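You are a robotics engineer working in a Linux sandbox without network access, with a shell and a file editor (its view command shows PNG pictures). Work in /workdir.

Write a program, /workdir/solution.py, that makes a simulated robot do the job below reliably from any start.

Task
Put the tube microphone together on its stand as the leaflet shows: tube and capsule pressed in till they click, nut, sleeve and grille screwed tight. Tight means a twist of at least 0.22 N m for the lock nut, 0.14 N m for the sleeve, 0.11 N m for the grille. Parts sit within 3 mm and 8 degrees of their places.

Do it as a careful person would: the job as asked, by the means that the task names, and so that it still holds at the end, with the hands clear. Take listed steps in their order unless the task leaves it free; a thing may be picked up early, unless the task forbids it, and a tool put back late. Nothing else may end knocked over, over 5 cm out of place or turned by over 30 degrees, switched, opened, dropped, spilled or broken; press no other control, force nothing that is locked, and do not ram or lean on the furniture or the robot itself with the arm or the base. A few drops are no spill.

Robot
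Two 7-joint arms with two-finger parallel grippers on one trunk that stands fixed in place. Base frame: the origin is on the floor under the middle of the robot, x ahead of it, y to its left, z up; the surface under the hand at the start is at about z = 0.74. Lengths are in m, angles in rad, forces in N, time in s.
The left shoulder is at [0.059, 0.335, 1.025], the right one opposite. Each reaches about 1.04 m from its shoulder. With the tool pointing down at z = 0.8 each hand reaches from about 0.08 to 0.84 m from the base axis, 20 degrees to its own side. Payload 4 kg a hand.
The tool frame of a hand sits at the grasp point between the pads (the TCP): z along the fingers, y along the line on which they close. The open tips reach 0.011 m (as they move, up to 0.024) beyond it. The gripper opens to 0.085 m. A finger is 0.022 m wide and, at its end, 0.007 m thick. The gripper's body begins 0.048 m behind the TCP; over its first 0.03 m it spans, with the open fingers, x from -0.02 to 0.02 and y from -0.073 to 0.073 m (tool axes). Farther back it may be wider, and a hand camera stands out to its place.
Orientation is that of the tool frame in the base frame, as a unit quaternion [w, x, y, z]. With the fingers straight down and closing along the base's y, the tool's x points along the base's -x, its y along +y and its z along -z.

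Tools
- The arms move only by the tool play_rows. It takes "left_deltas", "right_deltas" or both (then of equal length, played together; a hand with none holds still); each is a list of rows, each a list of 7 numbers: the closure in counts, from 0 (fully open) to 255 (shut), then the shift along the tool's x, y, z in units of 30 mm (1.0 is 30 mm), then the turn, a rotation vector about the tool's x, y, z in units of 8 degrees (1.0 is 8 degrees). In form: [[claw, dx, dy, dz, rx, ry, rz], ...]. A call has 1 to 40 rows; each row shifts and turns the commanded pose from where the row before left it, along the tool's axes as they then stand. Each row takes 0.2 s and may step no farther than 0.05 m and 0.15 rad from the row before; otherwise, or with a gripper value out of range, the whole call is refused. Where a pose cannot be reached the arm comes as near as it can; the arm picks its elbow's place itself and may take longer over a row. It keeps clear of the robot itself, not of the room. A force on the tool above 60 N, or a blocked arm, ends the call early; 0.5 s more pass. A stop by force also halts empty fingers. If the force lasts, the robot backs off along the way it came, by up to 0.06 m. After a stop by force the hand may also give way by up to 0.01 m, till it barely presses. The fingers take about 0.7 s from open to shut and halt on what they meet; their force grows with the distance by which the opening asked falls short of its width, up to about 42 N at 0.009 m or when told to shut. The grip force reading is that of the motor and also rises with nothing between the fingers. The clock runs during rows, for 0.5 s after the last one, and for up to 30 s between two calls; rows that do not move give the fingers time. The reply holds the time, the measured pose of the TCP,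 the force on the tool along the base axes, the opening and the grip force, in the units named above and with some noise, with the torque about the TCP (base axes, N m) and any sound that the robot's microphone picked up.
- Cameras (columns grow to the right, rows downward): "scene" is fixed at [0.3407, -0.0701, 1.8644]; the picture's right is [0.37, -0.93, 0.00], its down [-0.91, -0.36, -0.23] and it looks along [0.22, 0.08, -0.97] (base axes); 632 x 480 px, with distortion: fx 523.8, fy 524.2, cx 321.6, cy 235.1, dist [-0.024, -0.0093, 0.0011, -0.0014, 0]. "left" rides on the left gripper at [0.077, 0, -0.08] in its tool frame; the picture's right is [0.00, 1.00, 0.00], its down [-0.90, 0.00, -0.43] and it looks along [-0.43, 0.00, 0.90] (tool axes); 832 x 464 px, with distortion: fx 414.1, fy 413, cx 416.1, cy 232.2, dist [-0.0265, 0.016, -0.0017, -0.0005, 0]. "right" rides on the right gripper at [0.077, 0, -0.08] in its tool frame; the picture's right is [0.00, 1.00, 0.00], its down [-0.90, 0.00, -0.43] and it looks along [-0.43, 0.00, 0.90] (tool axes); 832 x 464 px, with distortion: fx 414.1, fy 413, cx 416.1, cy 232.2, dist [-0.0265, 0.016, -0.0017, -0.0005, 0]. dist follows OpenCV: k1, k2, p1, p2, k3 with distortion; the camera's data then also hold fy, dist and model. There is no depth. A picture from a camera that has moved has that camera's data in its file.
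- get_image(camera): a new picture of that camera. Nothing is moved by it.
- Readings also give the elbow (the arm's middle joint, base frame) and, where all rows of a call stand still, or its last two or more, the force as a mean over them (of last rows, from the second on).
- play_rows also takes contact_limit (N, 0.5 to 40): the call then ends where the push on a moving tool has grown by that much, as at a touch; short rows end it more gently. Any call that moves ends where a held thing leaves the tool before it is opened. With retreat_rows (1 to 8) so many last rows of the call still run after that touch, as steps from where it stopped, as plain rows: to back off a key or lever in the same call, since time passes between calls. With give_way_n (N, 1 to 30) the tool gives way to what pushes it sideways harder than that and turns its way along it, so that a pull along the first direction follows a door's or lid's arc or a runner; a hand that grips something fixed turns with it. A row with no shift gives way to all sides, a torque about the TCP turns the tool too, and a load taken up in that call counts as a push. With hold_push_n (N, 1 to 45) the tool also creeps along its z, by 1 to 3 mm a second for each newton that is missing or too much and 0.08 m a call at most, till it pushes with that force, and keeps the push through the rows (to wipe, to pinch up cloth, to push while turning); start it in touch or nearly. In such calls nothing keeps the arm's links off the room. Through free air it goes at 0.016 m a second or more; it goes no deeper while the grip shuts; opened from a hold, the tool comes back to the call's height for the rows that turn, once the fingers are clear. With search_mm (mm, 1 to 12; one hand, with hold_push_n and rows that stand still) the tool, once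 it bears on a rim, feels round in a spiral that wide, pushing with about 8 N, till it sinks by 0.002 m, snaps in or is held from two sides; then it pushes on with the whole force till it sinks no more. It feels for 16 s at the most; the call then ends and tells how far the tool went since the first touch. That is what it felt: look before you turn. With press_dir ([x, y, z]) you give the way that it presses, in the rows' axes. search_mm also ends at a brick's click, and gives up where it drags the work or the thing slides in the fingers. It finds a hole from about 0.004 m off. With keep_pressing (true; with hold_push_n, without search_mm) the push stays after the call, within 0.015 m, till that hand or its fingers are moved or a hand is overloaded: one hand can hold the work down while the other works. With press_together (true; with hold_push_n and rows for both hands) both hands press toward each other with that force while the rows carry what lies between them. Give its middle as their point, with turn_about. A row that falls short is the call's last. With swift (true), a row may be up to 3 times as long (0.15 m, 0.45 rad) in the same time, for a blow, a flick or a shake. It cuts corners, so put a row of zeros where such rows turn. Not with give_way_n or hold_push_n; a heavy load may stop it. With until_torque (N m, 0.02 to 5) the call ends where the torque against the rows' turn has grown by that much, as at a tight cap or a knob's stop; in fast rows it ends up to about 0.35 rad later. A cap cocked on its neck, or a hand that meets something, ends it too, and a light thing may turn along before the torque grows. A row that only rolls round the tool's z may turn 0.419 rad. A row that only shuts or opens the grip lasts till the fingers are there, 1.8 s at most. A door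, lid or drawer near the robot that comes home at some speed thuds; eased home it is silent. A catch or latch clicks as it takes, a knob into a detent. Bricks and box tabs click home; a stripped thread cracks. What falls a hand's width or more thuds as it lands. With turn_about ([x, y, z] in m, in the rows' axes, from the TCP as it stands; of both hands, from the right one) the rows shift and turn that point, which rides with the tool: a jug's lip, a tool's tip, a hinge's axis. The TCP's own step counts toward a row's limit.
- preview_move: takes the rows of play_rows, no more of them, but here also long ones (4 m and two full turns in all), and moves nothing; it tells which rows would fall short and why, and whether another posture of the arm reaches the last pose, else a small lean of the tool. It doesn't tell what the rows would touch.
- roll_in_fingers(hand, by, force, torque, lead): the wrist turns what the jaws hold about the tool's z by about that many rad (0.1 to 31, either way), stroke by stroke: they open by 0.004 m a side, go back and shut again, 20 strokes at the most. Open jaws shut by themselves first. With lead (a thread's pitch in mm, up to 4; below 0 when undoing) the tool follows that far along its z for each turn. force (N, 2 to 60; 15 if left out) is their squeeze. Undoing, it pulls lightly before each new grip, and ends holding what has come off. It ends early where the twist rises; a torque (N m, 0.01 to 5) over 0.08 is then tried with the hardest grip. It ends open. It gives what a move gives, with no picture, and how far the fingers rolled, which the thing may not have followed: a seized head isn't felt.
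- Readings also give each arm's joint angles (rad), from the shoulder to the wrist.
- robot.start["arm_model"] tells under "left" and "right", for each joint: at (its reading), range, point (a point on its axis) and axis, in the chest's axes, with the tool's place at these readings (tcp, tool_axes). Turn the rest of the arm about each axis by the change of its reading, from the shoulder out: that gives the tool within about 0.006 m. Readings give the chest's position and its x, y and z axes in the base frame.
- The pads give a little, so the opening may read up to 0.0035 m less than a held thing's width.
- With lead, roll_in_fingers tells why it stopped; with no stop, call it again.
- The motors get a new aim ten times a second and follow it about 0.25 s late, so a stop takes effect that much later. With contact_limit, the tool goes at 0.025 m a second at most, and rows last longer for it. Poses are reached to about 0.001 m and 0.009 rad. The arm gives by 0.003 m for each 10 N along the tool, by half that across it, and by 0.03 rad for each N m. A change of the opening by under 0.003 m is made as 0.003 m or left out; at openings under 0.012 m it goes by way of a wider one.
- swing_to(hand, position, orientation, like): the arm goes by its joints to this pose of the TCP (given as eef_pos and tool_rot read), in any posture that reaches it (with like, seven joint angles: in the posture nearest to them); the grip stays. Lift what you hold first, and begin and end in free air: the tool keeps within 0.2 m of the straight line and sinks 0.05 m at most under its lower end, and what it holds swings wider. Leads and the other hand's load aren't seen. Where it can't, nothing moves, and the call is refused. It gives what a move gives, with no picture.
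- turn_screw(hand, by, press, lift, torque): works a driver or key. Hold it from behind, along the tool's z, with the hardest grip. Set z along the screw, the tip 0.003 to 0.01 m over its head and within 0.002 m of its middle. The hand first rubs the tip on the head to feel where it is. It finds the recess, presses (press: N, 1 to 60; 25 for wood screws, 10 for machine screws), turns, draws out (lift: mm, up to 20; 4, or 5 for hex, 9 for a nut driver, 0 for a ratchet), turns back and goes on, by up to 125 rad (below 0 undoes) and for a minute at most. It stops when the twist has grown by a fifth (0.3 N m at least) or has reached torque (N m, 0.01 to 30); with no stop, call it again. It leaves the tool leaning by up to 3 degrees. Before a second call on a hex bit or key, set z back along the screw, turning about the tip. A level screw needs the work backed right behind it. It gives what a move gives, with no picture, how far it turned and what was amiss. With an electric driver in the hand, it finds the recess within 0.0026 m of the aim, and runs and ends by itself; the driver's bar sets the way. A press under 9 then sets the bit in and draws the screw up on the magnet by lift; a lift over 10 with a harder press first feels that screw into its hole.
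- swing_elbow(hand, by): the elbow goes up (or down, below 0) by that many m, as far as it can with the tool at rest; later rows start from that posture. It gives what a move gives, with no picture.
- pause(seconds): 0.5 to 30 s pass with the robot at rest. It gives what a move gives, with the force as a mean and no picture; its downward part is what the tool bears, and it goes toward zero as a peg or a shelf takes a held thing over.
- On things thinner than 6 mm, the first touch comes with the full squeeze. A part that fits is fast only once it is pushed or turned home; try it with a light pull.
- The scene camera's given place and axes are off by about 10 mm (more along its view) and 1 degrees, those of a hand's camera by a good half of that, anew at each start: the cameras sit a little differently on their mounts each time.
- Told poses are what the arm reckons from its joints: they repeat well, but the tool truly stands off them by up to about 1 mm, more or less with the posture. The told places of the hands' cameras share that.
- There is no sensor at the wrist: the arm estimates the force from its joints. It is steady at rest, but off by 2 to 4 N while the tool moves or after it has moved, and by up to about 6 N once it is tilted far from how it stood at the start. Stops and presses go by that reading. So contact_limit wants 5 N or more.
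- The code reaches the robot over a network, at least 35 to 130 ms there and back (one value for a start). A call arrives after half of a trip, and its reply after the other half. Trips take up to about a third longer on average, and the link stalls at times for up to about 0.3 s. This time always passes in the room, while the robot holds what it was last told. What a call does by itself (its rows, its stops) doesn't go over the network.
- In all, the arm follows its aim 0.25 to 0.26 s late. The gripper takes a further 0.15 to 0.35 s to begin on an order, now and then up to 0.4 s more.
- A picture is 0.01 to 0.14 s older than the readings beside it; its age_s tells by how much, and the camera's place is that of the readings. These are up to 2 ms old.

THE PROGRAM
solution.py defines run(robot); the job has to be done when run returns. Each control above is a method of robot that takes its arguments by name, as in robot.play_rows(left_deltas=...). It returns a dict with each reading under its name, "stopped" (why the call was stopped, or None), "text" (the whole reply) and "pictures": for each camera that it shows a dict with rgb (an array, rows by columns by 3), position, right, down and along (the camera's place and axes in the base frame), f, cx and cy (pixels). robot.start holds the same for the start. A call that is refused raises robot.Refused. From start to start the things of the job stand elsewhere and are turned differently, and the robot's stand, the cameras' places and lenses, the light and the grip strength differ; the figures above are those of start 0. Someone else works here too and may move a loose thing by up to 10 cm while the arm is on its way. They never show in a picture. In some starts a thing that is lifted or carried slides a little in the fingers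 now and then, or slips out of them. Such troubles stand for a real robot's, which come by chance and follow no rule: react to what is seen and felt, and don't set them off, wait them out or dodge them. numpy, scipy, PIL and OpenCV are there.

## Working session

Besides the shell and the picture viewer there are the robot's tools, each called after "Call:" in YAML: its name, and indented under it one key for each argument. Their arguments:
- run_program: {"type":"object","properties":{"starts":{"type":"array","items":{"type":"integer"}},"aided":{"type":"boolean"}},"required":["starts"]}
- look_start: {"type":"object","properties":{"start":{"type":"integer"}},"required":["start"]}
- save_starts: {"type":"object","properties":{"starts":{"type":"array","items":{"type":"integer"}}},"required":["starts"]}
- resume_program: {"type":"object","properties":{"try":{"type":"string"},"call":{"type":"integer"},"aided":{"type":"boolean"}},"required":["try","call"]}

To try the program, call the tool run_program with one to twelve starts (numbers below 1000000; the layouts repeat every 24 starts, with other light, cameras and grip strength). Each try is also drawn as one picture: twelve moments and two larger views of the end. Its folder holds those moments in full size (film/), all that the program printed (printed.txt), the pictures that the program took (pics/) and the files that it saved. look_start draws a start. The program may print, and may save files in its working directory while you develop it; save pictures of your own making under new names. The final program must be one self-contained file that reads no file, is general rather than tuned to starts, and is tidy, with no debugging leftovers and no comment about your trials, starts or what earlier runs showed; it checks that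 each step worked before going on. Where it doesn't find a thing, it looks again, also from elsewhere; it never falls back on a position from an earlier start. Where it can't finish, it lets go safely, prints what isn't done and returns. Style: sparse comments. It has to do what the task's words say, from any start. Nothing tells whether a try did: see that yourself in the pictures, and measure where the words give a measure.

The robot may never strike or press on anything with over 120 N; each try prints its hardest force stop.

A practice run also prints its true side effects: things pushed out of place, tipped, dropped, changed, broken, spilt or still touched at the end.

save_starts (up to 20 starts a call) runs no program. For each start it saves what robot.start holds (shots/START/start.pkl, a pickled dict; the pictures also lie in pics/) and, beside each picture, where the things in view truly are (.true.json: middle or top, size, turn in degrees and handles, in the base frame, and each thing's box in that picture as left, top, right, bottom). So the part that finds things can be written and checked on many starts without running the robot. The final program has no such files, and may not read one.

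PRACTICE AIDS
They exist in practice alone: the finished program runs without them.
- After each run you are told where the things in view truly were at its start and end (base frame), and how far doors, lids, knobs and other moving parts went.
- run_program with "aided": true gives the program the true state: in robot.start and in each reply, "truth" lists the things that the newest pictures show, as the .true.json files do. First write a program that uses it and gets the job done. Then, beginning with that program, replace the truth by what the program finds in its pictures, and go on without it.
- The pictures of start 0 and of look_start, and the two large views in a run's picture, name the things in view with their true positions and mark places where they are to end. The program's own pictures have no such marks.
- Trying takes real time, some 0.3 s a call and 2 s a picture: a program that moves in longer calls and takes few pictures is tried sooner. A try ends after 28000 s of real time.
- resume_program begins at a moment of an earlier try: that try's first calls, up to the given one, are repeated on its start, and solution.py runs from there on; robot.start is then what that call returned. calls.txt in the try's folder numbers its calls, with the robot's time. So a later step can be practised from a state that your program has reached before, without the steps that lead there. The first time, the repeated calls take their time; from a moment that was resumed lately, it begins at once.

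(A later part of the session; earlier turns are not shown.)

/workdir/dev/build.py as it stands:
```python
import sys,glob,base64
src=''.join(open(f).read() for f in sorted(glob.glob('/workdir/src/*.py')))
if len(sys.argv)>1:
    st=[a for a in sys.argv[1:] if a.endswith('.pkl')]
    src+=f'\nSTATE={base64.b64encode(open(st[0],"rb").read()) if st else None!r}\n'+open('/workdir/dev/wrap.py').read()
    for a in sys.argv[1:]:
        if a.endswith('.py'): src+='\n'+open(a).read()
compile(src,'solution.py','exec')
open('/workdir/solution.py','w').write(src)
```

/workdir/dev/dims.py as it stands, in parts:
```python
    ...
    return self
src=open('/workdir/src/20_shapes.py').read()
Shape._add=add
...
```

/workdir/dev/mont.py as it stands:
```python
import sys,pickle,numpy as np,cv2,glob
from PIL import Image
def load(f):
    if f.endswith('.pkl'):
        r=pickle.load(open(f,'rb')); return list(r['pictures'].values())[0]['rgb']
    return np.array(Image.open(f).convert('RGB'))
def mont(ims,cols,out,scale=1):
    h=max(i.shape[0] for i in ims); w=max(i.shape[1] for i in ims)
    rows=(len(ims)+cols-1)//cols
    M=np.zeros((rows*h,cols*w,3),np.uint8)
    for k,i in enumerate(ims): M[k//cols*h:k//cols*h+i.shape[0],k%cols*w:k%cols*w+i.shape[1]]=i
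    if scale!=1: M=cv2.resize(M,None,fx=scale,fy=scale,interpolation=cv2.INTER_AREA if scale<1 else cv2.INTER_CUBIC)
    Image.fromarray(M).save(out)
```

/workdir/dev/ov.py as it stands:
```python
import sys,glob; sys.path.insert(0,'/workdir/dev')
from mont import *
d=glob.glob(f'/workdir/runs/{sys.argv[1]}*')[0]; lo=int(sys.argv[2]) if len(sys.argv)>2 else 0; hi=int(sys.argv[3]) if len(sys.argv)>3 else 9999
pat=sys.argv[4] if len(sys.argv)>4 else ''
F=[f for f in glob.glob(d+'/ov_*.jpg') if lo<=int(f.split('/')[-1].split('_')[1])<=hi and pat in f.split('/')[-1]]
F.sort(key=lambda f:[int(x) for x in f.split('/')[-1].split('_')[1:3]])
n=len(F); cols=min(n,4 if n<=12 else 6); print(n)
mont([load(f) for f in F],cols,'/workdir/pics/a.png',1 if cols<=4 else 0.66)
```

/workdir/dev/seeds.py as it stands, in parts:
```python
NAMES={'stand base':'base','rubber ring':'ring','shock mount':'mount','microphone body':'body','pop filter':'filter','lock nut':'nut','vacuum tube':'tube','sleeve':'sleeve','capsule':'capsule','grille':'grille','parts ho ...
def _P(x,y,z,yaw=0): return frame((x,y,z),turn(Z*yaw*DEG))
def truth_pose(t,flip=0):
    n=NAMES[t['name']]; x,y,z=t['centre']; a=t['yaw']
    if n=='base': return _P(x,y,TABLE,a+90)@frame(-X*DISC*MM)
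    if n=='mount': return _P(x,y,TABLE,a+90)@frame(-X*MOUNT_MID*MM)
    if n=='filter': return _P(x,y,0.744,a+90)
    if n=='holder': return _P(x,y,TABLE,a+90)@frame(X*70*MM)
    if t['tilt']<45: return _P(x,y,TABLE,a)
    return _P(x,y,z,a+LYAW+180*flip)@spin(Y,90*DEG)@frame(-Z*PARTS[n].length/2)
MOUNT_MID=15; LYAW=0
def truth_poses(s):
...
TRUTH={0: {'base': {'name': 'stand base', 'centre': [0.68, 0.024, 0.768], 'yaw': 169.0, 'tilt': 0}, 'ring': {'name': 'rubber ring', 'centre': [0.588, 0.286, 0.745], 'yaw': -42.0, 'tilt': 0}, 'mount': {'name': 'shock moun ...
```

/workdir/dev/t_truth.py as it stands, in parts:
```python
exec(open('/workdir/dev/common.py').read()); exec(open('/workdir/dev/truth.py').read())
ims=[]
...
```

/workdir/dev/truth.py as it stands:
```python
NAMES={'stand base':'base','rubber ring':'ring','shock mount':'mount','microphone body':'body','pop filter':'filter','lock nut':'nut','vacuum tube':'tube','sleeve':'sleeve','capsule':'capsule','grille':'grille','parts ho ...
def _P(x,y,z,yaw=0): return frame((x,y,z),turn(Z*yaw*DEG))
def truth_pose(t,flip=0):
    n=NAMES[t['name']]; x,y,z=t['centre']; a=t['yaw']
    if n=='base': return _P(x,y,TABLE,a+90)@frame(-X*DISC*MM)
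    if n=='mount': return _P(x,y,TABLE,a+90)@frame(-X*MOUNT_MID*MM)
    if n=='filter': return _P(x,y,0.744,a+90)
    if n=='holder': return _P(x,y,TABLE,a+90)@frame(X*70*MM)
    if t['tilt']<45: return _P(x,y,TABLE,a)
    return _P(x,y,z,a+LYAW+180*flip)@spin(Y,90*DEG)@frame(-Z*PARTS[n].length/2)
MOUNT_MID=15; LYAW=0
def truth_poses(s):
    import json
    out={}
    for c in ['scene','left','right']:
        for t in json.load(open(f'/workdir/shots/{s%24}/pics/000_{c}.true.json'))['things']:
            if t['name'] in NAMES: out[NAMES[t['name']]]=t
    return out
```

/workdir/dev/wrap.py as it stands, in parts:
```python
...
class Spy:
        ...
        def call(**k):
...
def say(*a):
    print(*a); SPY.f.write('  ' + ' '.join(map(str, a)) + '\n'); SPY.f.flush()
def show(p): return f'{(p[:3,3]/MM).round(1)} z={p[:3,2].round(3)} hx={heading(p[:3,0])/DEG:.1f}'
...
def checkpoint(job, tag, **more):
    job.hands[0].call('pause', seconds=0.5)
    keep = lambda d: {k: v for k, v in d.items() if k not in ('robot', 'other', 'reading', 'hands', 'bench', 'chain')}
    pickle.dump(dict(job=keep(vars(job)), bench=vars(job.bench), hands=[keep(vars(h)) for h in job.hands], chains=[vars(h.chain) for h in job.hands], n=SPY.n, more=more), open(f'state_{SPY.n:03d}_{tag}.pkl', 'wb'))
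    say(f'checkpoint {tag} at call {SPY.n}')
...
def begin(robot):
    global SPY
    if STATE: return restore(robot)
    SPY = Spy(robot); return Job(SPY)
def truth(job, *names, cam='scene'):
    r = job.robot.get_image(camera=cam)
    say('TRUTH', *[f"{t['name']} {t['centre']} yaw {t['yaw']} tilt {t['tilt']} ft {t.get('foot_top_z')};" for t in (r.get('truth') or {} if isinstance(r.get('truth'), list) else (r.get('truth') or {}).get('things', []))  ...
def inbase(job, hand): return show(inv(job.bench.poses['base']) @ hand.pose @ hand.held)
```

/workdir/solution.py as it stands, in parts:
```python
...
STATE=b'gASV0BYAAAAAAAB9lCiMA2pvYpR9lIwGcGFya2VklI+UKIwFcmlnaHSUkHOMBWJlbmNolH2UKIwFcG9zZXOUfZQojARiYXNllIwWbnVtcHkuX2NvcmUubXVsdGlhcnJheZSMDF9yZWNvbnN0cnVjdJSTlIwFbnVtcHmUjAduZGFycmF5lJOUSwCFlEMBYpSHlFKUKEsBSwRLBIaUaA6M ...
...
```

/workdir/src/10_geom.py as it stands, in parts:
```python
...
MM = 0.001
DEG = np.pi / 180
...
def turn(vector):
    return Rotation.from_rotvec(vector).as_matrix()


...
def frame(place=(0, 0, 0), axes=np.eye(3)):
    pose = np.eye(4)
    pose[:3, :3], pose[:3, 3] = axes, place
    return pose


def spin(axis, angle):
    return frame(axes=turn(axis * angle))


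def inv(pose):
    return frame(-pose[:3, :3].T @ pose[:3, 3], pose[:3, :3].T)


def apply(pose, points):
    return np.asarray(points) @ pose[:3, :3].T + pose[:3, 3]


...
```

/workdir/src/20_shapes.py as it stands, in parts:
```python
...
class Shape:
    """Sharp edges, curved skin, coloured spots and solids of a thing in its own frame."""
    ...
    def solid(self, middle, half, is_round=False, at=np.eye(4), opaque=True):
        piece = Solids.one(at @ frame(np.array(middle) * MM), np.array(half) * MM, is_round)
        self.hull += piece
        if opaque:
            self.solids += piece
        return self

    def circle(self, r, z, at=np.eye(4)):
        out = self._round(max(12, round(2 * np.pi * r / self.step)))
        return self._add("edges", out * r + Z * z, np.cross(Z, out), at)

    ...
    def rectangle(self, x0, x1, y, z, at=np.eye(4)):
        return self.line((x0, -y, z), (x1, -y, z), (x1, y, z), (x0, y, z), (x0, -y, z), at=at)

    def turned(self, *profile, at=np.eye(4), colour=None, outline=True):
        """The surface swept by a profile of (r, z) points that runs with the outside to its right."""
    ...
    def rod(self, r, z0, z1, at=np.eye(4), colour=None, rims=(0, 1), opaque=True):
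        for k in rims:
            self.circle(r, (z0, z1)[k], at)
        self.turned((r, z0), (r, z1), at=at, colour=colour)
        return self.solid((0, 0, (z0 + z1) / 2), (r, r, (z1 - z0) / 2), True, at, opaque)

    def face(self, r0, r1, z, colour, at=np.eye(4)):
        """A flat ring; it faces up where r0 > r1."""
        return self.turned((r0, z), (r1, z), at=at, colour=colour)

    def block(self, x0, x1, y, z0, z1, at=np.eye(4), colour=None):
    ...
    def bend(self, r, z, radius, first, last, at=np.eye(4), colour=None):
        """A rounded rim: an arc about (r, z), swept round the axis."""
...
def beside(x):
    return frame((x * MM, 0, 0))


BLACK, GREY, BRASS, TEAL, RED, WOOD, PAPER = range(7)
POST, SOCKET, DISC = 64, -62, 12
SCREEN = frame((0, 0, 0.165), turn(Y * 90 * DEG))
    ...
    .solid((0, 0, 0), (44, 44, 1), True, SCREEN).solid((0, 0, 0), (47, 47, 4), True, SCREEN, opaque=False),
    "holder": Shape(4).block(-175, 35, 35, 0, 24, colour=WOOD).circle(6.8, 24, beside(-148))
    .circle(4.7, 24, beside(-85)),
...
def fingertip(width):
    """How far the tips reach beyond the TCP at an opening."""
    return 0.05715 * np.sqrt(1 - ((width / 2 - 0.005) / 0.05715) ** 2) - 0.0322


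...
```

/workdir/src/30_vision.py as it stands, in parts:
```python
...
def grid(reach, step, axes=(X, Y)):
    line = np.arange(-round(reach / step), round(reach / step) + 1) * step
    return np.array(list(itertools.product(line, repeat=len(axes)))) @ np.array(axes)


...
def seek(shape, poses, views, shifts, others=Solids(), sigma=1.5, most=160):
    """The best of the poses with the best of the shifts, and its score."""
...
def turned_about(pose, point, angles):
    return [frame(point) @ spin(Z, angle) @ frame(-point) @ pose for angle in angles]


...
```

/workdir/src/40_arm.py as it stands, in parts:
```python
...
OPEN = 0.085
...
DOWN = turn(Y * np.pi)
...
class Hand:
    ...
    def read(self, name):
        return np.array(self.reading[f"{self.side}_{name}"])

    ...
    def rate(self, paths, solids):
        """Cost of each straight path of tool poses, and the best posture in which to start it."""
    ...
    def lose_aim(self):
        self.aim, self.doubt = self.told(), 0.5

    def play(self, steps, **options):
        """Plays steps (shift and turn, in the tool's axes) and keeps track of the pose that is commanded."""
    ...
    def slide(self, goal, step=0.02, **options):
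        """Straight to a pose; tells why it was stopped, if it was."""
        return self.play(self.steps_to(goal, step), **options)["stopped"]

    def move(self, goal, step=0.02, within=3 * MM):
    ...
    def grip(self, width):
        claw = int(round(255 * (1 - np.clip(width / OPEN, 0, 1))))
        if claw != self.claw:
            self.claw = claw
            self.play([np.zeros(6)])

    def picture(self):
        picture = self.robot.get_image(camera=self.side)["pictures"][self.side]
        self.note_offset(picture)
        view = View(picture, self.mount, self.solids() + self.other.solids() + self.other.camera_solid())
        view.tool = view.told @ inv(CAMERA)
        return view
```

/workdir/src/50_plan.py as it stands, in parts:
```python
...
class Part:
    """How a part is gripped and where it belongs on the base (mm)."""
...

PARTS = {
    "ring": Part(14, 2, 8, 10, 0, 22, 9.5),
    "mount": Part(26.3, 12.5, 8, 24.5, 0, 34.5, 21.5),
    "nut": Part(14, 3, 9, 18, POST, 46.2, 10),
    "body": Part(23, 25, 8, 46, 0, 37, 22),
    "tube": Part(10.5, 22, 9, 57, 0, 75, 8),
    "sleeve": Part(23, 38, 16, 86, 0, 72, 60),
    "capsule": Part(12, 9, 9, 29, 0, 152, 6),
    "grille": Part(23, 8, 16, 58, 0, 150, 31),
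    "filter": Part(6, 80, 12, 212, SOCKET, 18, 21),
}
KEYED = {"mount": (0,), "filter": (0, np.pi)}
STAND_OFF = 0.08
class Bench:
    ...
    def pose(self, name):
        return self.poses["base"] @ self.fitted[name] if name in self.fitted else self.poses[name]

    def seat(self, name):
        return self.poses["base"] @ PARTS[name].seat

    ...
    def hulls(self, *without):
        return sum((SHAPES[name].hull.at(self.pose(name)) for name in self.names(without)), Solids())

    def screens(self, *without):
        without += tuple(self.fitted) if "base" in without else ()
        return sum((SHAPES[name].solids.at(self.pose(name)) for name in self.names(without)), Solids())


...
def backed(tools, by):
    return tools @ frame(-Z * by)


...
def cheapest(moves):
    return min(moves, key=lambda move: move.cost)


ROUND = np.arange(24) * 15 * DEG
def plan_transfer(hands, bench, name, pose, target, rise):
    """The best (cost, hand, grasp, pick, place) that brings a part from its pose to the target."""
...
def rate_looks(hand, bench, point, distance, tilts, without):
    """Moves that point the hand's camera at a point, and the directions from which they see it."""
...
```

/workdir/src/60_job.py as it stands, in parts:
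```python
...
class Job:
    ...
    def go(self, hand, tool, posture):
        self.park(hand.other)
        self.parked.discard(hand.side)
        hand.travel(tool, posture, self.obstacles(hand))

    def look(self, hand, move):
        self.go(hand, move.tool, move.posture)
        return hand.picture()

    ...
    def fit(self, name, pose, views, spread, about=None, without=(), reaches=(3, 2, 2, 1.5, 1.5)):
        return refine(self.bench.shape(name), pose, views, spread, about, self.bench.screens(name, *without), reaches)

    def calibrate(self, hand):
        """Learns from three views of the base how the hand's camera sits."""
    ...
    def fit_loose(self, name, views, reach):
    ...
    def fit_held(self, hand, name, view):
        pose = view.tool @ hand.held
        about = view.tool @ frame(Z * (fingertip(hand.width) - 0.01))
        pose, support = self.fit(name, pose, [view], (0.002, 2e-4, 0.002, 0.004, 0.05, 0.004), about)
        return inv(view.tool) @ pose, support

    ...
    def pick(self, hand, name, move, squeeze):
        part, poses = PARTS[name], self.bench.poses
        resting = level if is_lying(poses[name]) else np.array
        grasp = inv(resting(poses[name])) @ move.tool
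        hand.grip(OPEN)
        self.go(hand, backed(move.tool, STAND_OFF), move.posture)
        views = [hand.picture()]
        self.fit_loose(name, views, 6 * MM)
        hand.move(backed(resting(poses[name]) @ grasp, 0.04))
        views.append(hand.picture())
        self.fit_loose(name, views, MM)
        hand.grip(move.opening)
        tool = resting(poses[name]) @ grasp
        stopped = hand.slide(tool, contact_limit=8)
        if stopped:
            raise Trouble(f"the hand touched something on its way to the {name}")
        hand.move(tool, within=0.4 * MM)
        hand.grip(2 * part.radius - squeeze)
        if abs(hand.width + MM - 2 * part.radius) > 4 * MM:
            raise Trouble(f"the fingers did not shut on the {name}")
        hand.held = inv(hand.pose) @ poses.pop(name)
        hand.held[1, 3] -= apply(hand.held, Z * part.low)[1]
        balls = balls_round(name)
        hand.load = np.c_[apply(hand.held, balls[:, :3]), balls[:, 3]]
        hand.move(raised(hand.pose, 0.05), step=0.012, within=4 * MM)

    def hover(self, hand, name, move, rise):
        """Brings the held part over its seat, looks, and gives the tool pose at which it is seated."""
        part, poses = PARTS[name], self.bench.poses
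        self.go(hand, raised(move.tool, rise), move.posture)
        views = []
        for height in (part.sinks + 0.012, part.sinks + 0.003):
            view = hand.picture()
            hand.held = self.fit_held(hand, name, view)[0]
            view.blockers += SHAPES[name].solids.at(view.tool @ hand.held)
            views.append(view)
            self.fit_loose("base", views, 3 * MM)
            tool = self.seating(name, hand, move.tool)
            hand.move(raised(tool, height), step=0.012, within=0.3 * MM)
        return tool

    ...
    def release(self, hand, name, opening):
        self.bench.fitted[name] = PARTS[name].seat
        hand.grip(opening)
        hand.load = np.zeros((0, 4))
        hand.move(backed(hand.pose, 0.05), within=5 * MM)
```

View /workdir/pics/a.png

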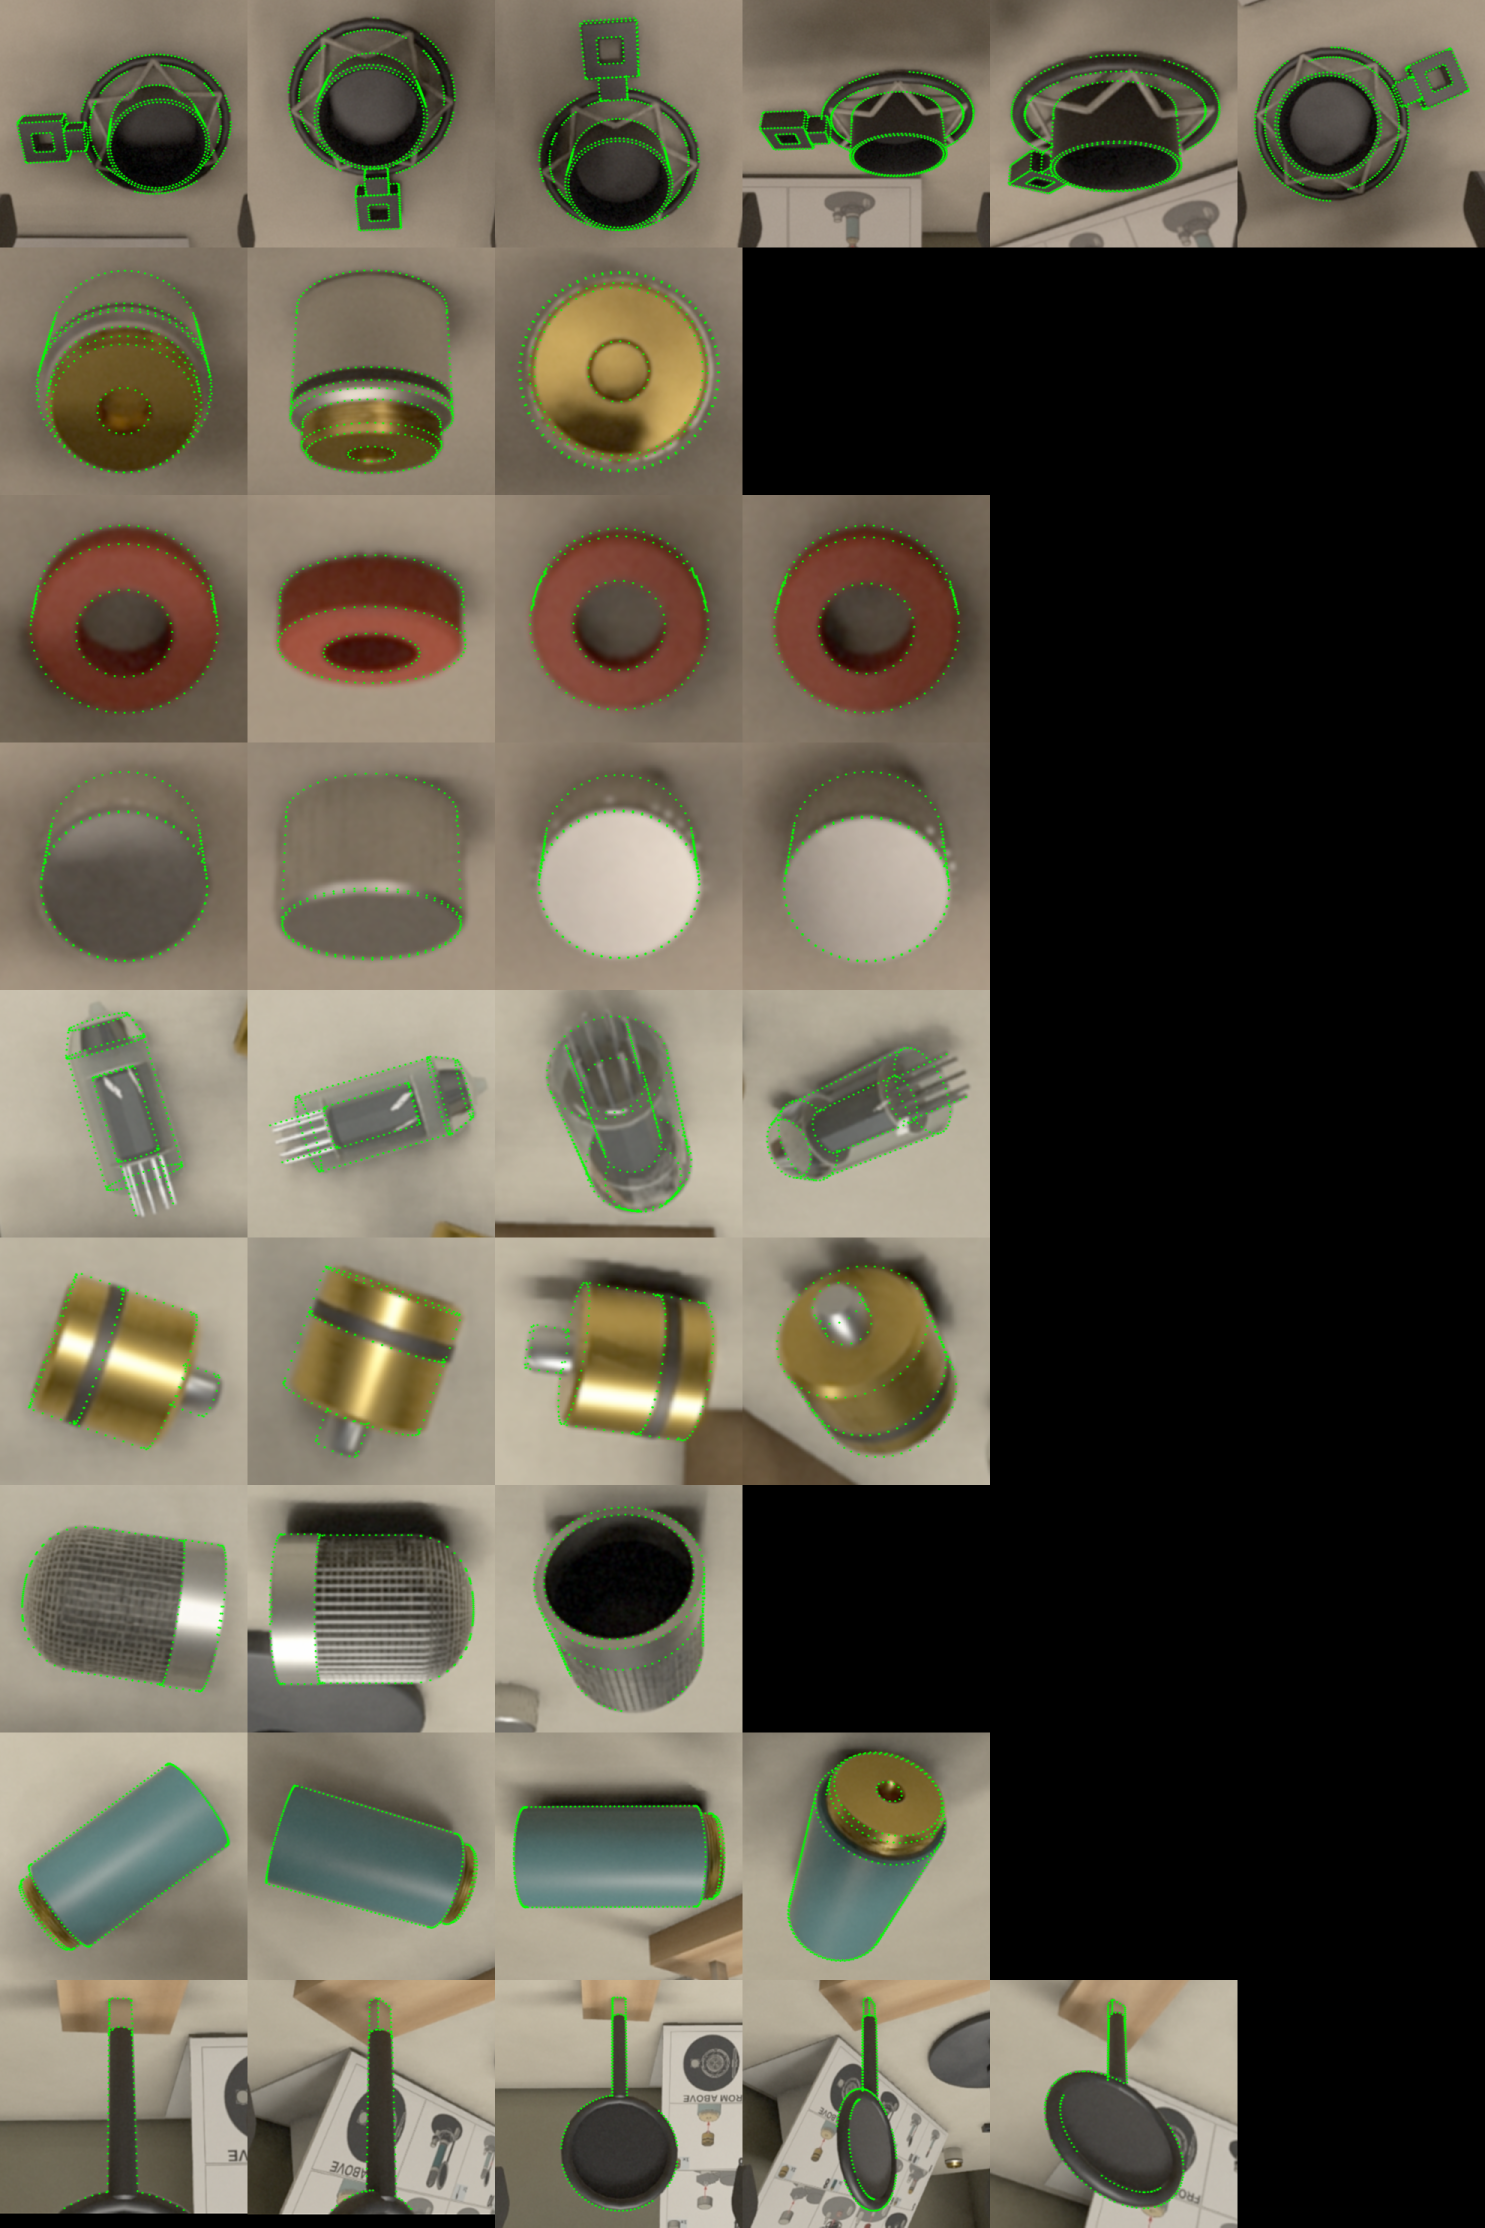

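```bash
cd /workdir; python3 - <<'E'
p='src/20_shapes.py'; s=open(p).read()
a=s.index('POST, SOCKET, DISC ='); b=s.index('    "holder": Shape')
s=s[:a]+'''POST, SOCKET, DISC = 65, -61, 13
SCREEN = frame((0, 0, 0.1657), turn(Y * 90 * DEG))
BOARD = spin(Y, -63 * DEG)

SHAPES = {
    "base": Shape(2.5).rod(89.8, 1.5, 9.3, beside(DISC))
    .turned((86, 12), (0, 16), at=beside(DISC), colour=BLACK, outline=False)
    .solid((DISC, 0, 6), (87.5, 87.5, 6), True).solid((DISC, 0, 8), (84, 84, 8), True, opaque=False)
    .rod(15.1, 16.2, 24.6).rod(6.15, 25, 33.7, rims=(1,))
    .rod(10, 14.5, 36, beside(POST)).block(POST - 5, POST + 5, 5, 36, 45.4).rod(3.6, 45.4, 56, beside(POST), rims=(1,))
    .block(SOCKET - 7.7, SOCKET + 7.7, 11.7, 15.3, 39).rectangle(SOCKET - 3.6, SOCKET + 3.6, 6.7, 39),
    "ring": Shape(1.5).rod(14.35, 0.4, 8.9, colour=RED).circle(7.4, 9.8).circle(7.4, 0.2)
    .face(14, 7.4, 10, RED).face(7.4, 14, 0, RED).solid((0, 0, 5), (13, 13, 5), True),
    "mount": Shape().rod(26.8, 0, 25.2, colour=BLACK).circle(25.2, 25.2).face(26, 0, 25.2, BLACK).face(0, 26, 0, BLACK)
    .bend(41.8, 2.7, 2.8, -180, 180, colour=BLACK).solid((0, 0, 4.5), (45, 45, 4.5), True, opaque=False)
    .block(POST - 12.7, POST + 12.7, 12.8, 0, 11.5, colour=BLACK).rectangle(POST - 5.9, POST + 5.9, 5.9, 11.5)
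    .rectangle(POST - 5.9, POST + 5.9, 5.9, 0).block(41, POST - 12.7, 6.7, 0, 11.5),
    "nut": Shape(1.5).rod(13.9, 0.5, 16, rims=(0,)).circle(13.05, 17.7).solid((0, 0, 16.5), (13, 13, 1.2), True),
    "body": Shape().rod(23, 0, 29.4).rod(23, 29.4, 33.1, colour=BLACK, rims=(1,)).rod(23, 33.1, 35.3, rims=(1,))
    .rod(19.5, 36.9, 43.5, colour=BRASS).circle(18.2, 45.6).circle(6.6, 45.6).face(18, 7, 46, BRASS)
    .solid((0, 0, 40), (17.5, 17.5, 5.6), True),
    "tube": Shape(1.5).rod(5.2, 0, 15, rims=(), opaque=False).rod(10.4, 9.5, 46, rims=(0,), opaque=False)
    .rod(5.8, 16, 38.7, colour=GREY).turned((10, 45.7), (7, 52.7), colour=GREY).circle(10.2, 45.7).circle(7, 52.7)
    .solid((0, 0, 51), (7, 7, 6), True, opaque=False),
    "sleeve": Shape().rod(22.9, 0.1, 77.3, colour=TEAL).circle(20, 0).rod(19.5, 78, 84.2, colour=BRASS, rims=(1,))
    .circle(18.2, 86).circle(4.3, 86).face(18, 5, 86, BRASS).solid((0, 0, 82), (17.5, 17.5, 4), True),
    "capsule": Shape(1.5).rod(3.65, 0.5, 6, rims=(0,)).rod(11.95, 7.4, 19.6, colour=BRASS).rod(11.95, 19.6, 22.6, rims=(1,))
    .rod(11.95, 22.6, 28.1, colour=BRASS, rims=(1,)).face(4, 11, 6, BRASS),
    "grille": Shape().rod(23, 0.1, 12.2).circle(20.3, 0.1).rod(22.7, 12.2, 39.7, colour=GREY, rims=())
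    .bend(4.5, 39.7, 18.2, 0, 90, colour=GREY).solid((0, 0, 46), (17, 17, 7), True)
    .solid((0, 0, 50), (14, 14, 8), True, opaque=False),
    "filter": Shape(3).block(-3, 3, 6.1, 0, 41).rod(6.2, 41, 120, colour=BLACK, rims=(0,))
    .bend(42.9, 0, 4.1, -180, 180, SCREEN).face(40, 0, 0, BLACK, SCREEN).face(0, 40, 0, BLACK, SCREEN)
    .solid((0, 0, 0), (44, 44, 1), True, SCREEN).solid((0, 0, 0), (47, 47, 4), True, SCREEN, opaque=False),
'''+s[b:]
open(p,'w').write(s)
p='src/50_plan.py'; s=open(p).read()
a=s.index('PARTS = {'); b=s.index('KEYED =')
s=s[:a]+'''PARTS = {
    "ring": Part(14, 2, 8, 10, 0, 26, 8),
    "mount": Part(26.5, 12.5, 8, 25, 0, 36, 20),
    "nut": Part(14, 3, 9, 18, POST, 48, 8),
    "body": Part(23, 25, 8, 46, 0, 39, 22),
    "tube": Part(10.5, 22, 9, 57, 0, 77, 8),
    "sleeve": Part(23, 38, 16, 86, 0, 75, 59),
    "capsule": Part(12, 9.5, 9, 29, 0, 155, 6),
    "grille": Part(23, 8, 16, 58, 0, 153, 31),
    "filter": Part(6, 80, 12, 212, SOCKET, 17, 22),
}
'''+s[b:]
open(p,'w').write(s)
p='dev/seeds.py'; s=open(p).read().replace('MOUNT_MID=15','MOUNT_MID=16'); open(p,'w').write(s)
p='dev/truth.py'; s=open(p).read().replace('MOUNT_MID=15','MOUNT_MID=16'); open(p,'w').write(s)
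p='src/60_job.py'; s=open(p).read()
s=s.replace("(0.002, 2e-4, 0.002, 0.004, 0.05, 0.004), about)","(0.002, 2e-4, 0.003, 0.004, 0.02, 0.004), about,\n                                 reaches=(6, 4, 3, 2, 2, 1.5, 1.5))")
s=s.replace("hand.move(tool, within=0.4 * MM)","hand.move(tool, within=0.8 * MM)").replace("within=0.3 * MM","within=0.8 * MM")
open(p,'w').write(s)
E
cat > dev/exp4.py <<'E'
def seed(job, s, leaf):
    for n, t in TRUTH[s].items(): job.bench.poses[n] = truth_pose(t)
    job.bench.poses['leaflet'] = _P(leaf, .095, .74)
def orient(job, name):
    B = job.bench; mid = apply(B.poses[name], Z * PARTS[name].length / 2); hand = job.hands[int(mid[1] < 0)]
    hand.grip(OPEN); v = job.look(hand, cheapest(rate_looks(hand, B, mid, 0.22, (0, 15, 30), (name,))))
    B.poses[name], s = seek(SHAPES[name], turned_about(B.poses[name], mid, np.arange(72) * 5 * DEG), [v], grid(0.004, 0.001), B.screens(name))
    job.fit_loose(name, [v], MM)
TN = {v: k for k, v in NAMES.items()}
def press(job, hand, force, search=4):
    down = (-hand.pose[2, :3]).tolist()
    r = hand.play([np.zeros(6)] * 3, hold_push_n=force, press_dir=down, **({'search_mm': search} if search else {}))
    say('pressed', force, inbase(job, hand), hand.read('wrist_force'), [l for l in r['text'].split('\n') if not l.startswith(('left_', 'right_', 'time', 'chest')) and 'joints' not in l])
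def seen(job, hand, name):
    hand.grip(OPEN); v = hand.picture()
    p, s = job.fit(name, job.bench.pose(name), [v], (.0005, .0005, .003, .01, .01, .02), reaches=(8, 6, 4, 3, 2, 1.5))
    say('seen', name, show(inv(job.bench.poses['base']) @ p), round(s, 2)); truth(job, TN[name], 'base', cam=hand.side)
SCREW = {'nut': (56 + 3, 0.3), 'sleeve': (75 + 9 + 45, 0.2), 'grille': (153 + 8 + 15, 0.17)}
def screw(job, name):
    B = job.bench; part = PARTS[name]; hand = job.hands[0]; z, torque = SCREW[name]
    at = lambda a: B.poses['base'] @ frame((part.seat[0, 3], 0, z * MM)) @ spin(Z, a) @ frame(axes=DOWN) @ frame(-Z * fingertip(2 * part.radius))
    tools = np.array([at(a) for a in ROUND]); paths = np.stack([backed(tools, 0.07), tools], 1)
    cost, q = hand.rate(paths, B.hulls()); k = cost.argmin()
    hand.grip(OPEN); job.go(hand, paths[k, 0], q[k]); v = hand.picture(); job.fit_loose('base', [v], 3 * MM)
    hand.grip(2 * part.radius + 0.012); hand.slide(at(ROUND[k]), contact_limit=8); hand.move(at(ROUND[k]), within=0.6 * MM)
    checkpoint(job, 'screw_' + name)
    for k in range(6):
        r = hand.call('roll_in_fingers', hand='left', by=20, force=20, torque=torque, lead=1.25); hand.lose_aim(); hand.claw = int(255 * (1 - hand.width / OPEN))
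        say('rolled', r.get('fingers rolled'), r.get('strokes'), r['stopped'], hand.pose[2, 3]); truth(job, TN[name], 'base', 'body', cam='left')
        if r['stopped']: break
    hand.move(backed(hand.pose, 0.07))
def run(robot):
    job = begin(robot); B = job.bench
    if not STATE:
        seed(job, 18, 0.785)
        for hand in job.hands[::-1]:
            views, sup = job.calibrate(hand)
            say(hand.side, show(hand.mount), show(B.poses['base']), sup)
        for name in ('tube', 'grille', 'sleeve', 'capsule'): orient(job, name)
        checkpoint(job, 'cal')
    for name in PARTS:
        if name in B.fitted: continue
        rise = PARTS[name].sinks + 0.04
        cost, hand, lean, pick, place = plan_transfer(job.hands, B, name, B.poses[name], B.seat(name), rise)
        say('==', name, round(cost, 2), hand.side, round(lean / DEG))
        job.pick(hand, name, pick, 0.003 if name == 'ring' else 0.006)
        say('held', show(hand.held), hand.width)
        tool = job.hover(hand, name, place, rise)
        say('held', show(hand.held), hand.width)
        checkpoint(job, 'hover_' + name, tool=tool, opening=place.opening, side=hand.side)
        press(job, hand, 6 if name == 'ring' else 10)
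        if name in ('tube', 'capsule'):
            for f in (20, 30): press(job, hand, f, 0)
        job.release(hand, name, place.opening)
        seen(job, hand, name)
        if name in SCREW: screw(job, name); seen(job, job.hands[0], name)
        checkpoint(job, 'done_' + name)
E
python3 dev/build.py dev/seeds.py dev/exp4.py
```

```text
(no output)
```

Call:
run_program:
  starts: [18]
  aided: true

```text
start 18: the program crashed; ended at 153 s after 83 calls; force stops 0; side effects: none; picture: runs/011_start18/film.png
truly, at the start (base frame, m): stand base middle [0.481, 0.147, 0.768], turned 90.0 degrees; rubber ring middle [0.583, 0.336, 0.745], turned -36.0 degrees; shock mount middle [0.707, 0.264, 0.751], turned -177.0 degrees; microphone body middle [0.722, 0.466, 0.763], turned 0.0 degrees; pop filter middle [0.639, -0.171, 0.851], turned -77.0 degrees; lock nut middle [0.492, 0.519, 0.749], turned 47.0 degrees; vacuum tube middle [0.456, -0.269, 0.75], turned -164.0 degrees; sleeve middle [0.632, 0.021, 0.763], turned -127.0 degrees; capsule middle [0.716, 0.095, 0.752], turned 42.0 degrees; grille middle [0.44, -0.028, 0.763], turned 126.0 degrees; parts holder middle [0.571, -0.187, 0.752], turned -77.0 degrees
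truly, at the end (base frame, m): stand base middle [0.481, 0.147, 0.768], turned 90.0 degrees; shock mount middle [0.478, 0.147, 0.787], turned 90.0 degrees; microphone body middle [0.722, 0.466, 0.763], turned 0.0 degrees; pop filter middle [0.639, -0.171, 0.851], turned -77.0 degrees; lock nut middle [0.55, 0.153, 0.793], turned 64.0 degrees; vacuum tube middle [0.456, -0.269, 0.75], turned -164.0 degrees; sleeve middle [0.632, 0.021, 0.763], turned -127.0 degrees; capsule middle [0.716, 0.095, 0.752], turned 42.0 degrees; grille middle [0.44, -0.028, 0.763], turned 126.0 degrees; parts holder middle [0.571, -0.187, 0.752], turned -77.0 degrees; microphone leaflet middle [0.884, 0.095, 0.873], turned -90.0 degrees
-0.171  0.002 -0.985] hx=119.7 0.0244
held [ 0.2 -0.1 30.5] z=[-0.158  0.002 -0.987] hx=119.7 0.0244
checkpoint hover_ring at call 42
pressed 6 [ 0.4 -0.4 25.4] z=[ 0.002 -0.002  1.   ] hx=119.6 [-0.2 -0.6  1.5] ['the left tool went since the first touch: [-0.001, 0.0003, -0.0054]', 'stopped in row 3 (left hand): the held thing left the tool; the commanded pose is now the measured one']
seen ring [ 0.1 -0.3 27.4] z=[-0.002 -0.004  1.   ] hx=-0.0 0.36
TRUTH stand base [0.481, 0.147, 0.768] yaw 90.0 tilt 0 ft [0.74, 0.796]; rubber ring [0.494, 0.147, 0.771] yaw -56.0 tilt 0 ft [0.766, 0.776];
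checkpoint done_ring at call 49
== mount 0.45 left 0
held [ 0.5  0.  33.3] z=[ 0. -0. -1.] hx=-180.0 0.054
held [ 0.9  0.  33.1] z=[-0.034 -0.001 -0.999] hx=-179.9 0.054
checkpoint hover_mount at call 65
pressed 10 [ 0.1 -0.2 36.7] z=[ 0.024 -0.007  1.   ] hx=-0.1 [-0.9 -1.4  0.6] ['the left tool went since the first touch: [-0.0009, 0.0004, 0.0]', 'stopped in row 3 (left hand): it sank and bears again, or is held from two sides; the commanded pose is now the measured one']
seen mount [ 0.3 -0.4 36.4] z=[-0.004 -0.001  1.   ] hx=-0.1 0.27
TRUTH stand base [0.481, 0.147, 0.768] yaw 90.0 tilt 0 ft [0.74, 0.796]; shock mount [0.478, 0.147, 0.787] yaw 90.0 tilt 0 ft [0.775, 0.8];
checkpoint done_mount at call 72
== nut 0.64 left 0
held [ 0.1 -0.  27.4] z=[-0.001  0.002 -1.   ] hx=-0.1 0.028
Traceback (most recent call last):
  File "solution.py", line 1273, in run
    tool = job.hover(hand, name, place, rise)
  File "solution.py", line 1105, in hover
    self.go(hand, raised(move.tool, rise), move.posture)
    ~~~~~~~^^^^^^^^^^^^^^^^^^^^^^^^^^^^^^^^^^^^^^^^^^^^^
  File "solution.py", line 1033, in go
    hand.travel(tool, posture, self.obstacles(hand))
    ~~~~~~~~~~~^^^^^^^^^^^^^^^^^^^^^^^^^^^^^^^^^^^^^
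  File "solution.py", line 747, in travel
    self.swing(pose if b is corners[-1] and at == len(q) - 1 else tools[at], q[at])
    ~~~~~~~~~~^^^^^^^^^^^^^^^^^^^^^^^^^^^^^^^^^^^^^^^^^^^^^^^^^^^^^^^^^^^^^^^^^^^^^
  File "solution.py", line 736, in swing
    raise Trouble(f"the {self.side} arm was stopped: {reply['stopped']}")
<run_path>.Trouble: the left arm was stopped: stopped (left hand): the held thing left the tool; the commanded pose is now the measured one
```

```bash
cd /workdir; cut -c1-300 runs/011_start18/log.txt | tail -75 | grep -v "^  fit base"; python3 dev/ov.py 011 15 100
```

```text
  fit ring [494.3 146.1 812.4] z=[0.002 0.007 1.   ] hx=-59.7 moved [-0.87 -1.38 -1.63] 0.3 sup 0.21
#39 play_rows 3 rows claw 180 sum [ 0.2   0.01  0.86 -0.01  0.06  0.  ] t=88.0 pos=[0.4963, 0.1506, 0.8154] F=[-1.0, -0.1, 0.2] T=[0.12, -0.16, 0.04] w=0.0244 g=4.0
#40 get_image left
  fit ring [494.7 147.  785.2] z=[0.001 0.004 1.   ] hx=-59.7 moved [-0.35 -0.53 -0.6 ] 0.4 sup 0.16
#41 play_rows 1 rows claw 180 sum [ 0.06 -0.    0.27 -0.    0.05 -0.  ] t=89.2 pos=[0.4964, 0.1506, 0.8067] F=[-1.2, -0.6, 0.7] T=[0.25, -0.23, 0.08] w=0.0244 g=3.3
  held [ 0.2 -0.1 30.5] z=[-0.158  0.002 -0.987] hx=119.7 0.0244
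#42 pause seconds=0.5 t=90.2
  checkpoint hover_ring at call 42
#43 play_rows 3 rows claw 180 sum [0. 0. 0. 0. 0. 0.] hold_push_n=6 press_dir=[0.161, -0.003, 0.987] search_mm=4 t=93.6 pos=[0.4962, 0.1512, 0.7957] F=[-0.2, -0.6, 1.5] T=[0.21, -0.05, 0.06] w=0.0264 g=10.6 | ['the left tool went since the first touch: [-0.001, 0.0003, -0.0054]', 'stopped in row 3 (
  pressed 6 [ 0.4 -0.4 25.4] z=[ 0.002 -0.002  1.   ] hx=119.6 [-0.2 -0.6  1.5] ['the left tool went since the first touch: [-0.001, 0.0003, -0.0054]', 'stopped in row 3 (left hand): the held thing left the tool; the commanded pose is now the measured one']
#44 play_rows 1 rows claw 129 sum [0. 0. 0. 0. 0. 0.] t=94.8 pos=[0.4963, 0.1512, 0.7957] F=[-0.2, -0.7, 1.5] T=[0.22, -0.02, 0.06] w=0.0416 g=0.2
#45 play_rows 3 rows claw 129 sum [ 0.    0.   -1.67  0.    0.    0.  ] t=95.9 pos=[0.5007, 0.1589, 0.8453] F=[-0.9, 0.2, -1.3] T=[0.08, -0.12, 0.0] w=0.042 g=0.0
#46 play_rows 1 rows claw 0 sum [0. 0. 0. 0. 0. 0.] t=97.6 pos=[0.4998, 0.1586, 0.8451] F=[-0.4, -0.7, -1.1] T=[0.2, -0.08, 0.02] w=0.0848 g=0.0
#47 get_image left
  fit ring [495.2 147.6 767.3] z=[0.002 0.004 1.   ] hx=-179.9 moved [-0.08  0.27  1.4 ] 0.2 sup 0.36
  seen ring [ 0.1 -0.3 27.4] z=[-0.002 -0.004  1.   ] hx=-0.0 0.36
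#48 get_image left
  TRUTH stand base [0.481, 0.147, 0.768] yaw 90.0 tilt 0 ft [0.74, 0.796]; rubber ring [0.494, 0.147, 0.771] yaw -56.0 tilt 0 ft [0.766, 0.776];
#49 pause seconds=0.5 t=98.9
  checkpoint done_ring at call 49
  == mount 0.45 left 0
#50 swing_to left t=103.1 pos=[0.705, 0.28, 0.8536] F=[-0.7, -0.5, -1.0] T=[0.19, -0.11, 0.03] w=0.0848 g=0.2
#51 get_image left
  fit mount [706.8 280.1 740.2] z=[-0.  0.  1.] hx=-86.7 moved [-0.32  0.17  0.17] 0.3 sup 0.36
#52 play_rows 2 rows claw 0 sum [ 0.01  0.02  1.33 -0.   -0.   -0.04] t=104.3 pos=[0.7056, 0.2799, 0.8137] F=[-1.1, -0.7, 0.1] T=[0.17, -0.16, 0.03] w=0.0848 g=0.1
#53 get_image left
  fit mount [706.8 280.2 740.2] z=[-0.  0.  1.] hx=-86.6 moved [-0.01  0.08 -0.02] 0.1 sup 0.34
#54 play_rows 1 rows claw 24 sum [0. 0. 0. 0. 0. 0.] t=105.9 pos=[0.7056, 0.2799, 0.8142] F=[-1.3, -0.9, -1.1] T=[0.23, -0.17, 0.02] w=0.0768 g=0.1
#55 play_rows 3 rows claw 24 sum [ 0.   -0.    1.33 -0.    0.   -0.01] contact_limit=8 t=108.1 pos=[0.7052, 0.2791, 0.7737] F=[1.5, -0.2, -0.4] T=[0.03, 0.19, -0.02] w=0.0768 g=0.0
#56 play_rows 1 rows claw 24 sum [ 0.  0.  0.  0. -0.  0.] t=108.9 pos=[0.7058, 0.2793, 0.7735] F=[0.4, -0.5, -0.3] T=[0.09, 0.04, -0.02] w=0.0768 g=0.1
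#57 play_rows 1 rows claw 114 sum [0. 0. 0. 0. 0. 0.] t=110.7 pos=[0.7058, 0.2793, 0.7737] F=[0.4, -1.1, -0.2] T=[0.19, 0.06, -0.02] w=0.054 g=33.5
#58 play_rows 5 rows claw 114 sum [-0.02 -0.   -1.67  0.    0.   -0.  ] t=112.3 pos=[0.7058, 0.2796, 0.8242] F=[-1.0, -2.2, -0.7] T=[0.29, -0.13, -0.05] w=0.054 g=33.2
  held [ 0.5  0.  33.3] z=[ 0. -0. -1.] hx=-180.0 0.054
#59 swing_to left t=114.3 pos=[0.8334, 0.0842, 1.0765] F=[0.8, 0.0, -1.4] T=[0.03, -0.01, -0.02] w=0.054 g=33.6
#60 swing_to left t=117.9 pos=[0.4941, 0.1469, 0.8695] F=[0.3, -0.8, -1.9] T=[0.2, 0.07, 0.14] w=0.054 g=32.9
#61 get_image left
  fit mount [495.8 147.4 836.4] z=[-0.032  0.001  0.999] hx=-179.7 moved [ 0.42 -0.03  0.3 ] 1.7 sup 0.25
#62 play_rows 3 rows claw 114 sum [-0.   -0.    0.95  0.   -0.21 -0.02] t=119.4 pos=[0.4939, 0.1469, 0.8411] F=[-0.2, -0.9, 0.7] T=[0.14, 0.04, 0.07] w=0.054 g=33.1
#63 get_image left
  fit mount [494.8 147.3 807.7] z=[-0.005  0.004  1.   ] hx=-179.9 moved [ 0.05 -0.   -0.07] 0.2 sup 0.25
#64 play_rows 1 rows claw 114 sum [ 0.02  0.    0.3   0.   -0.03 -0.02] t=120.6 pos=[0.4941, 0.1469, 0.832] F=[-0.5, -1.2, -0.1] T=[0.19, -0.05, 0.09] w=0.054 g=33.3
  held [ 0.9  0.  33.1] z=[-0.034 -0.001 -0.999] hx=-179.9 0.054
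#65 pause seconds=0.5 t=121.6
  checkpoint hover_mount at call 65
#66 play_rows 3 rows claw 114 sum [0. 0. 0. 0. 0. 0.] hold_push_n=10 press_dir=[0.03, -0.004, 1.0] search_mm=4 t=130.3 pos=[0.4933, 0.1473, 0.8097] F=[-0.9, -1.4, 0.6] T=[0.26, -0.12, 0.05] w=0.054 g=33.3 | ['the left tool went since the first touch: [-0.0009, 0.0004, 0.0]', 'stopped in row 3 (left 
  pressed 10 [ 0.1 -0.2 36.7] z=[ 0.024 -0.007  1.   ] hx=-0.1 [-0.9 -1.4  0.6] ['the left tool went since the first touch: [-0.0009, 0.0004, 0.0]', 'stopped in row 3 (left hand): it sank and bears again, or is held from two sides; the commanded pose is now the measured one']
#67 play_rows 1 rows claw 54 sum [0. 0. 0. 0. 0. 0.] t=131.4 pos=[0.4933, 0.1473, 0.8097] F=[-1.1, -1.6, 0.3] T=[0.24, -0.11, 0.02] w=0.0668 g=0.1
#68 play_rows 3 rows claw 54 sum [-0.   -0.   -1.67  0.    0.    0.  ] t=132.6 pos=[0.4941, 0.1472, 0.8606] F=[1.1, -1.0, -0.9] T=[0.15, 0.12, -0.07] w=0.0672 g=0.0
#69 play_rows 1 rows claw 0 sum [0. 0. 0. 0. 0. 0.] t=133.8 pos=[0.4939, 0.1473, 0.8594] F=[0.8, -0.9, -0.6] T=[0.14, 0.1, -0.07] w=0.0852 g=0.1
#70 get_image left
  fit mount [494.6 147.7 776.1] z=[0.004 0.001 1.   ] hx=-179.7 moved [-0.31  0.38  0.43] 0.2 sup 0.27
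  seen mount [ 0.3 -0.4 36.4] z=[-0.004 -0.001  1.   ] hx=-0.1 0.27
#71 get_image left
  TRUTH stand base [0.481, 0.147, 0.768] yaw 90.0 tilt 0 ft [0.74, 0.796]; shock mount [0.478, 0.147, 0.787] yaw 90.0 tilt 0 ft [0.775, 0.8];
#72 pause seconds=0.5 t=135.1
  checkpoint done_mount at call 72
  == nut 0.64 left 0
#73 swing_to left t=139.2 pos=[0.491, 0.5186, 0.8475] F=[-0.2, -0.8, 0.7] T=[0.03, -0.09, 0.04] w=0.0852 g=0.0
#74 get_image left
  fit nut [493.3 519.5 739.9] z=[-0. -0.  1.] hx=47.0 moved [ 0.32  0.51 -0.1 ] 0.0 sup 0.36
#75 play_rows 3 rows claw 0 sum [ 0.04  0.02  1.34 -0.    0.    0.  ] t=140.6 pos=[0.4926, 0.519, 0.8069] F=[0.1, -1.9, -1.1] T=[0.21, 0.0, 0.04] w=0.0852 g=0.1
#76 get_image left
  fit nut [493.2 519.4 739.8] z=[-0. -0.  1.] hx=47.0 moved [-0.13 -0.08 -0.06] 0.0 sup 0.32
#77 play_rows 1 rows claw 99 sum [0. 0. 0. 0. 0. 0.] t=142.1 pos=[0.4924, 0.519, 0.8071] F=[0.3, -1.8, -1.2] T=[0.22, 0.02, 0.05] w=0.052 g=0.1
#78 play_rows 3 rows claw 99 sum [-0.   -0.    1.33 -0.    0.    0.  ] contact_limit=8 t=144.3 pos=[0.4924, 0.5188, 0.767] F=[-1.9, -0.8, 1.4] T=[0.13, -0.42, 0.03] w=0.052 g=0.1
#79 play_rows 1 rows claw 99 sum [ 0. -0. -0.  0.  0.  0.] t=145.0 pos=[0.4924, 0.5188, 0.7674] F=[-1.9, -0.7, 1.5] T=[0.12, -0.41, 0.03] w=0.052 g=0.0
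#80 play_rows 1 rows claw 189 sum [0. 0. 0. 0. 0. 0.] t=147.0 pos=[0.4924, 0.5188, 0.7675] F=[-1.8, -0.7, 1.3] T=[0.12, -0.42, 0.03] w=0.028 g=25.3
#81 play_rows 5 rows claw 189 sum [-0.    0.01 -1.67 -0.01 -0.01  0.01] t=148.5 pos=[0.4925, 0.519, 0.8176] F=[-0.4, -1.7, -1.7] T=[0.16, -0.07, 0.05] w=0.028 g=25.1
  held [ 0.1 -0.  27.4] z=[-0.001  0.002 -1.   ] hx=-0.1 0.028
#82 swing_to left t=151.1 pos=[0.6858, 0.242, 1.0236] F=[-1.4, 0.6, -0.9] T=[-0.1, -0.04, -0.07] w=0.028 g=25.2
#83 swing_to left t=152.8 pos=[0.5109, 0.1539, 0.8946] F=[0.0, -1.3, 0.0] T=[0.23, -0.01, -0.04] w=0.0212 g=0.2 | ['heard: thud', 'stopped (left hand): the held thing left the tool; the commanded pose is now the measured one'] ['heard', 'stopped (left hand)']
20
```

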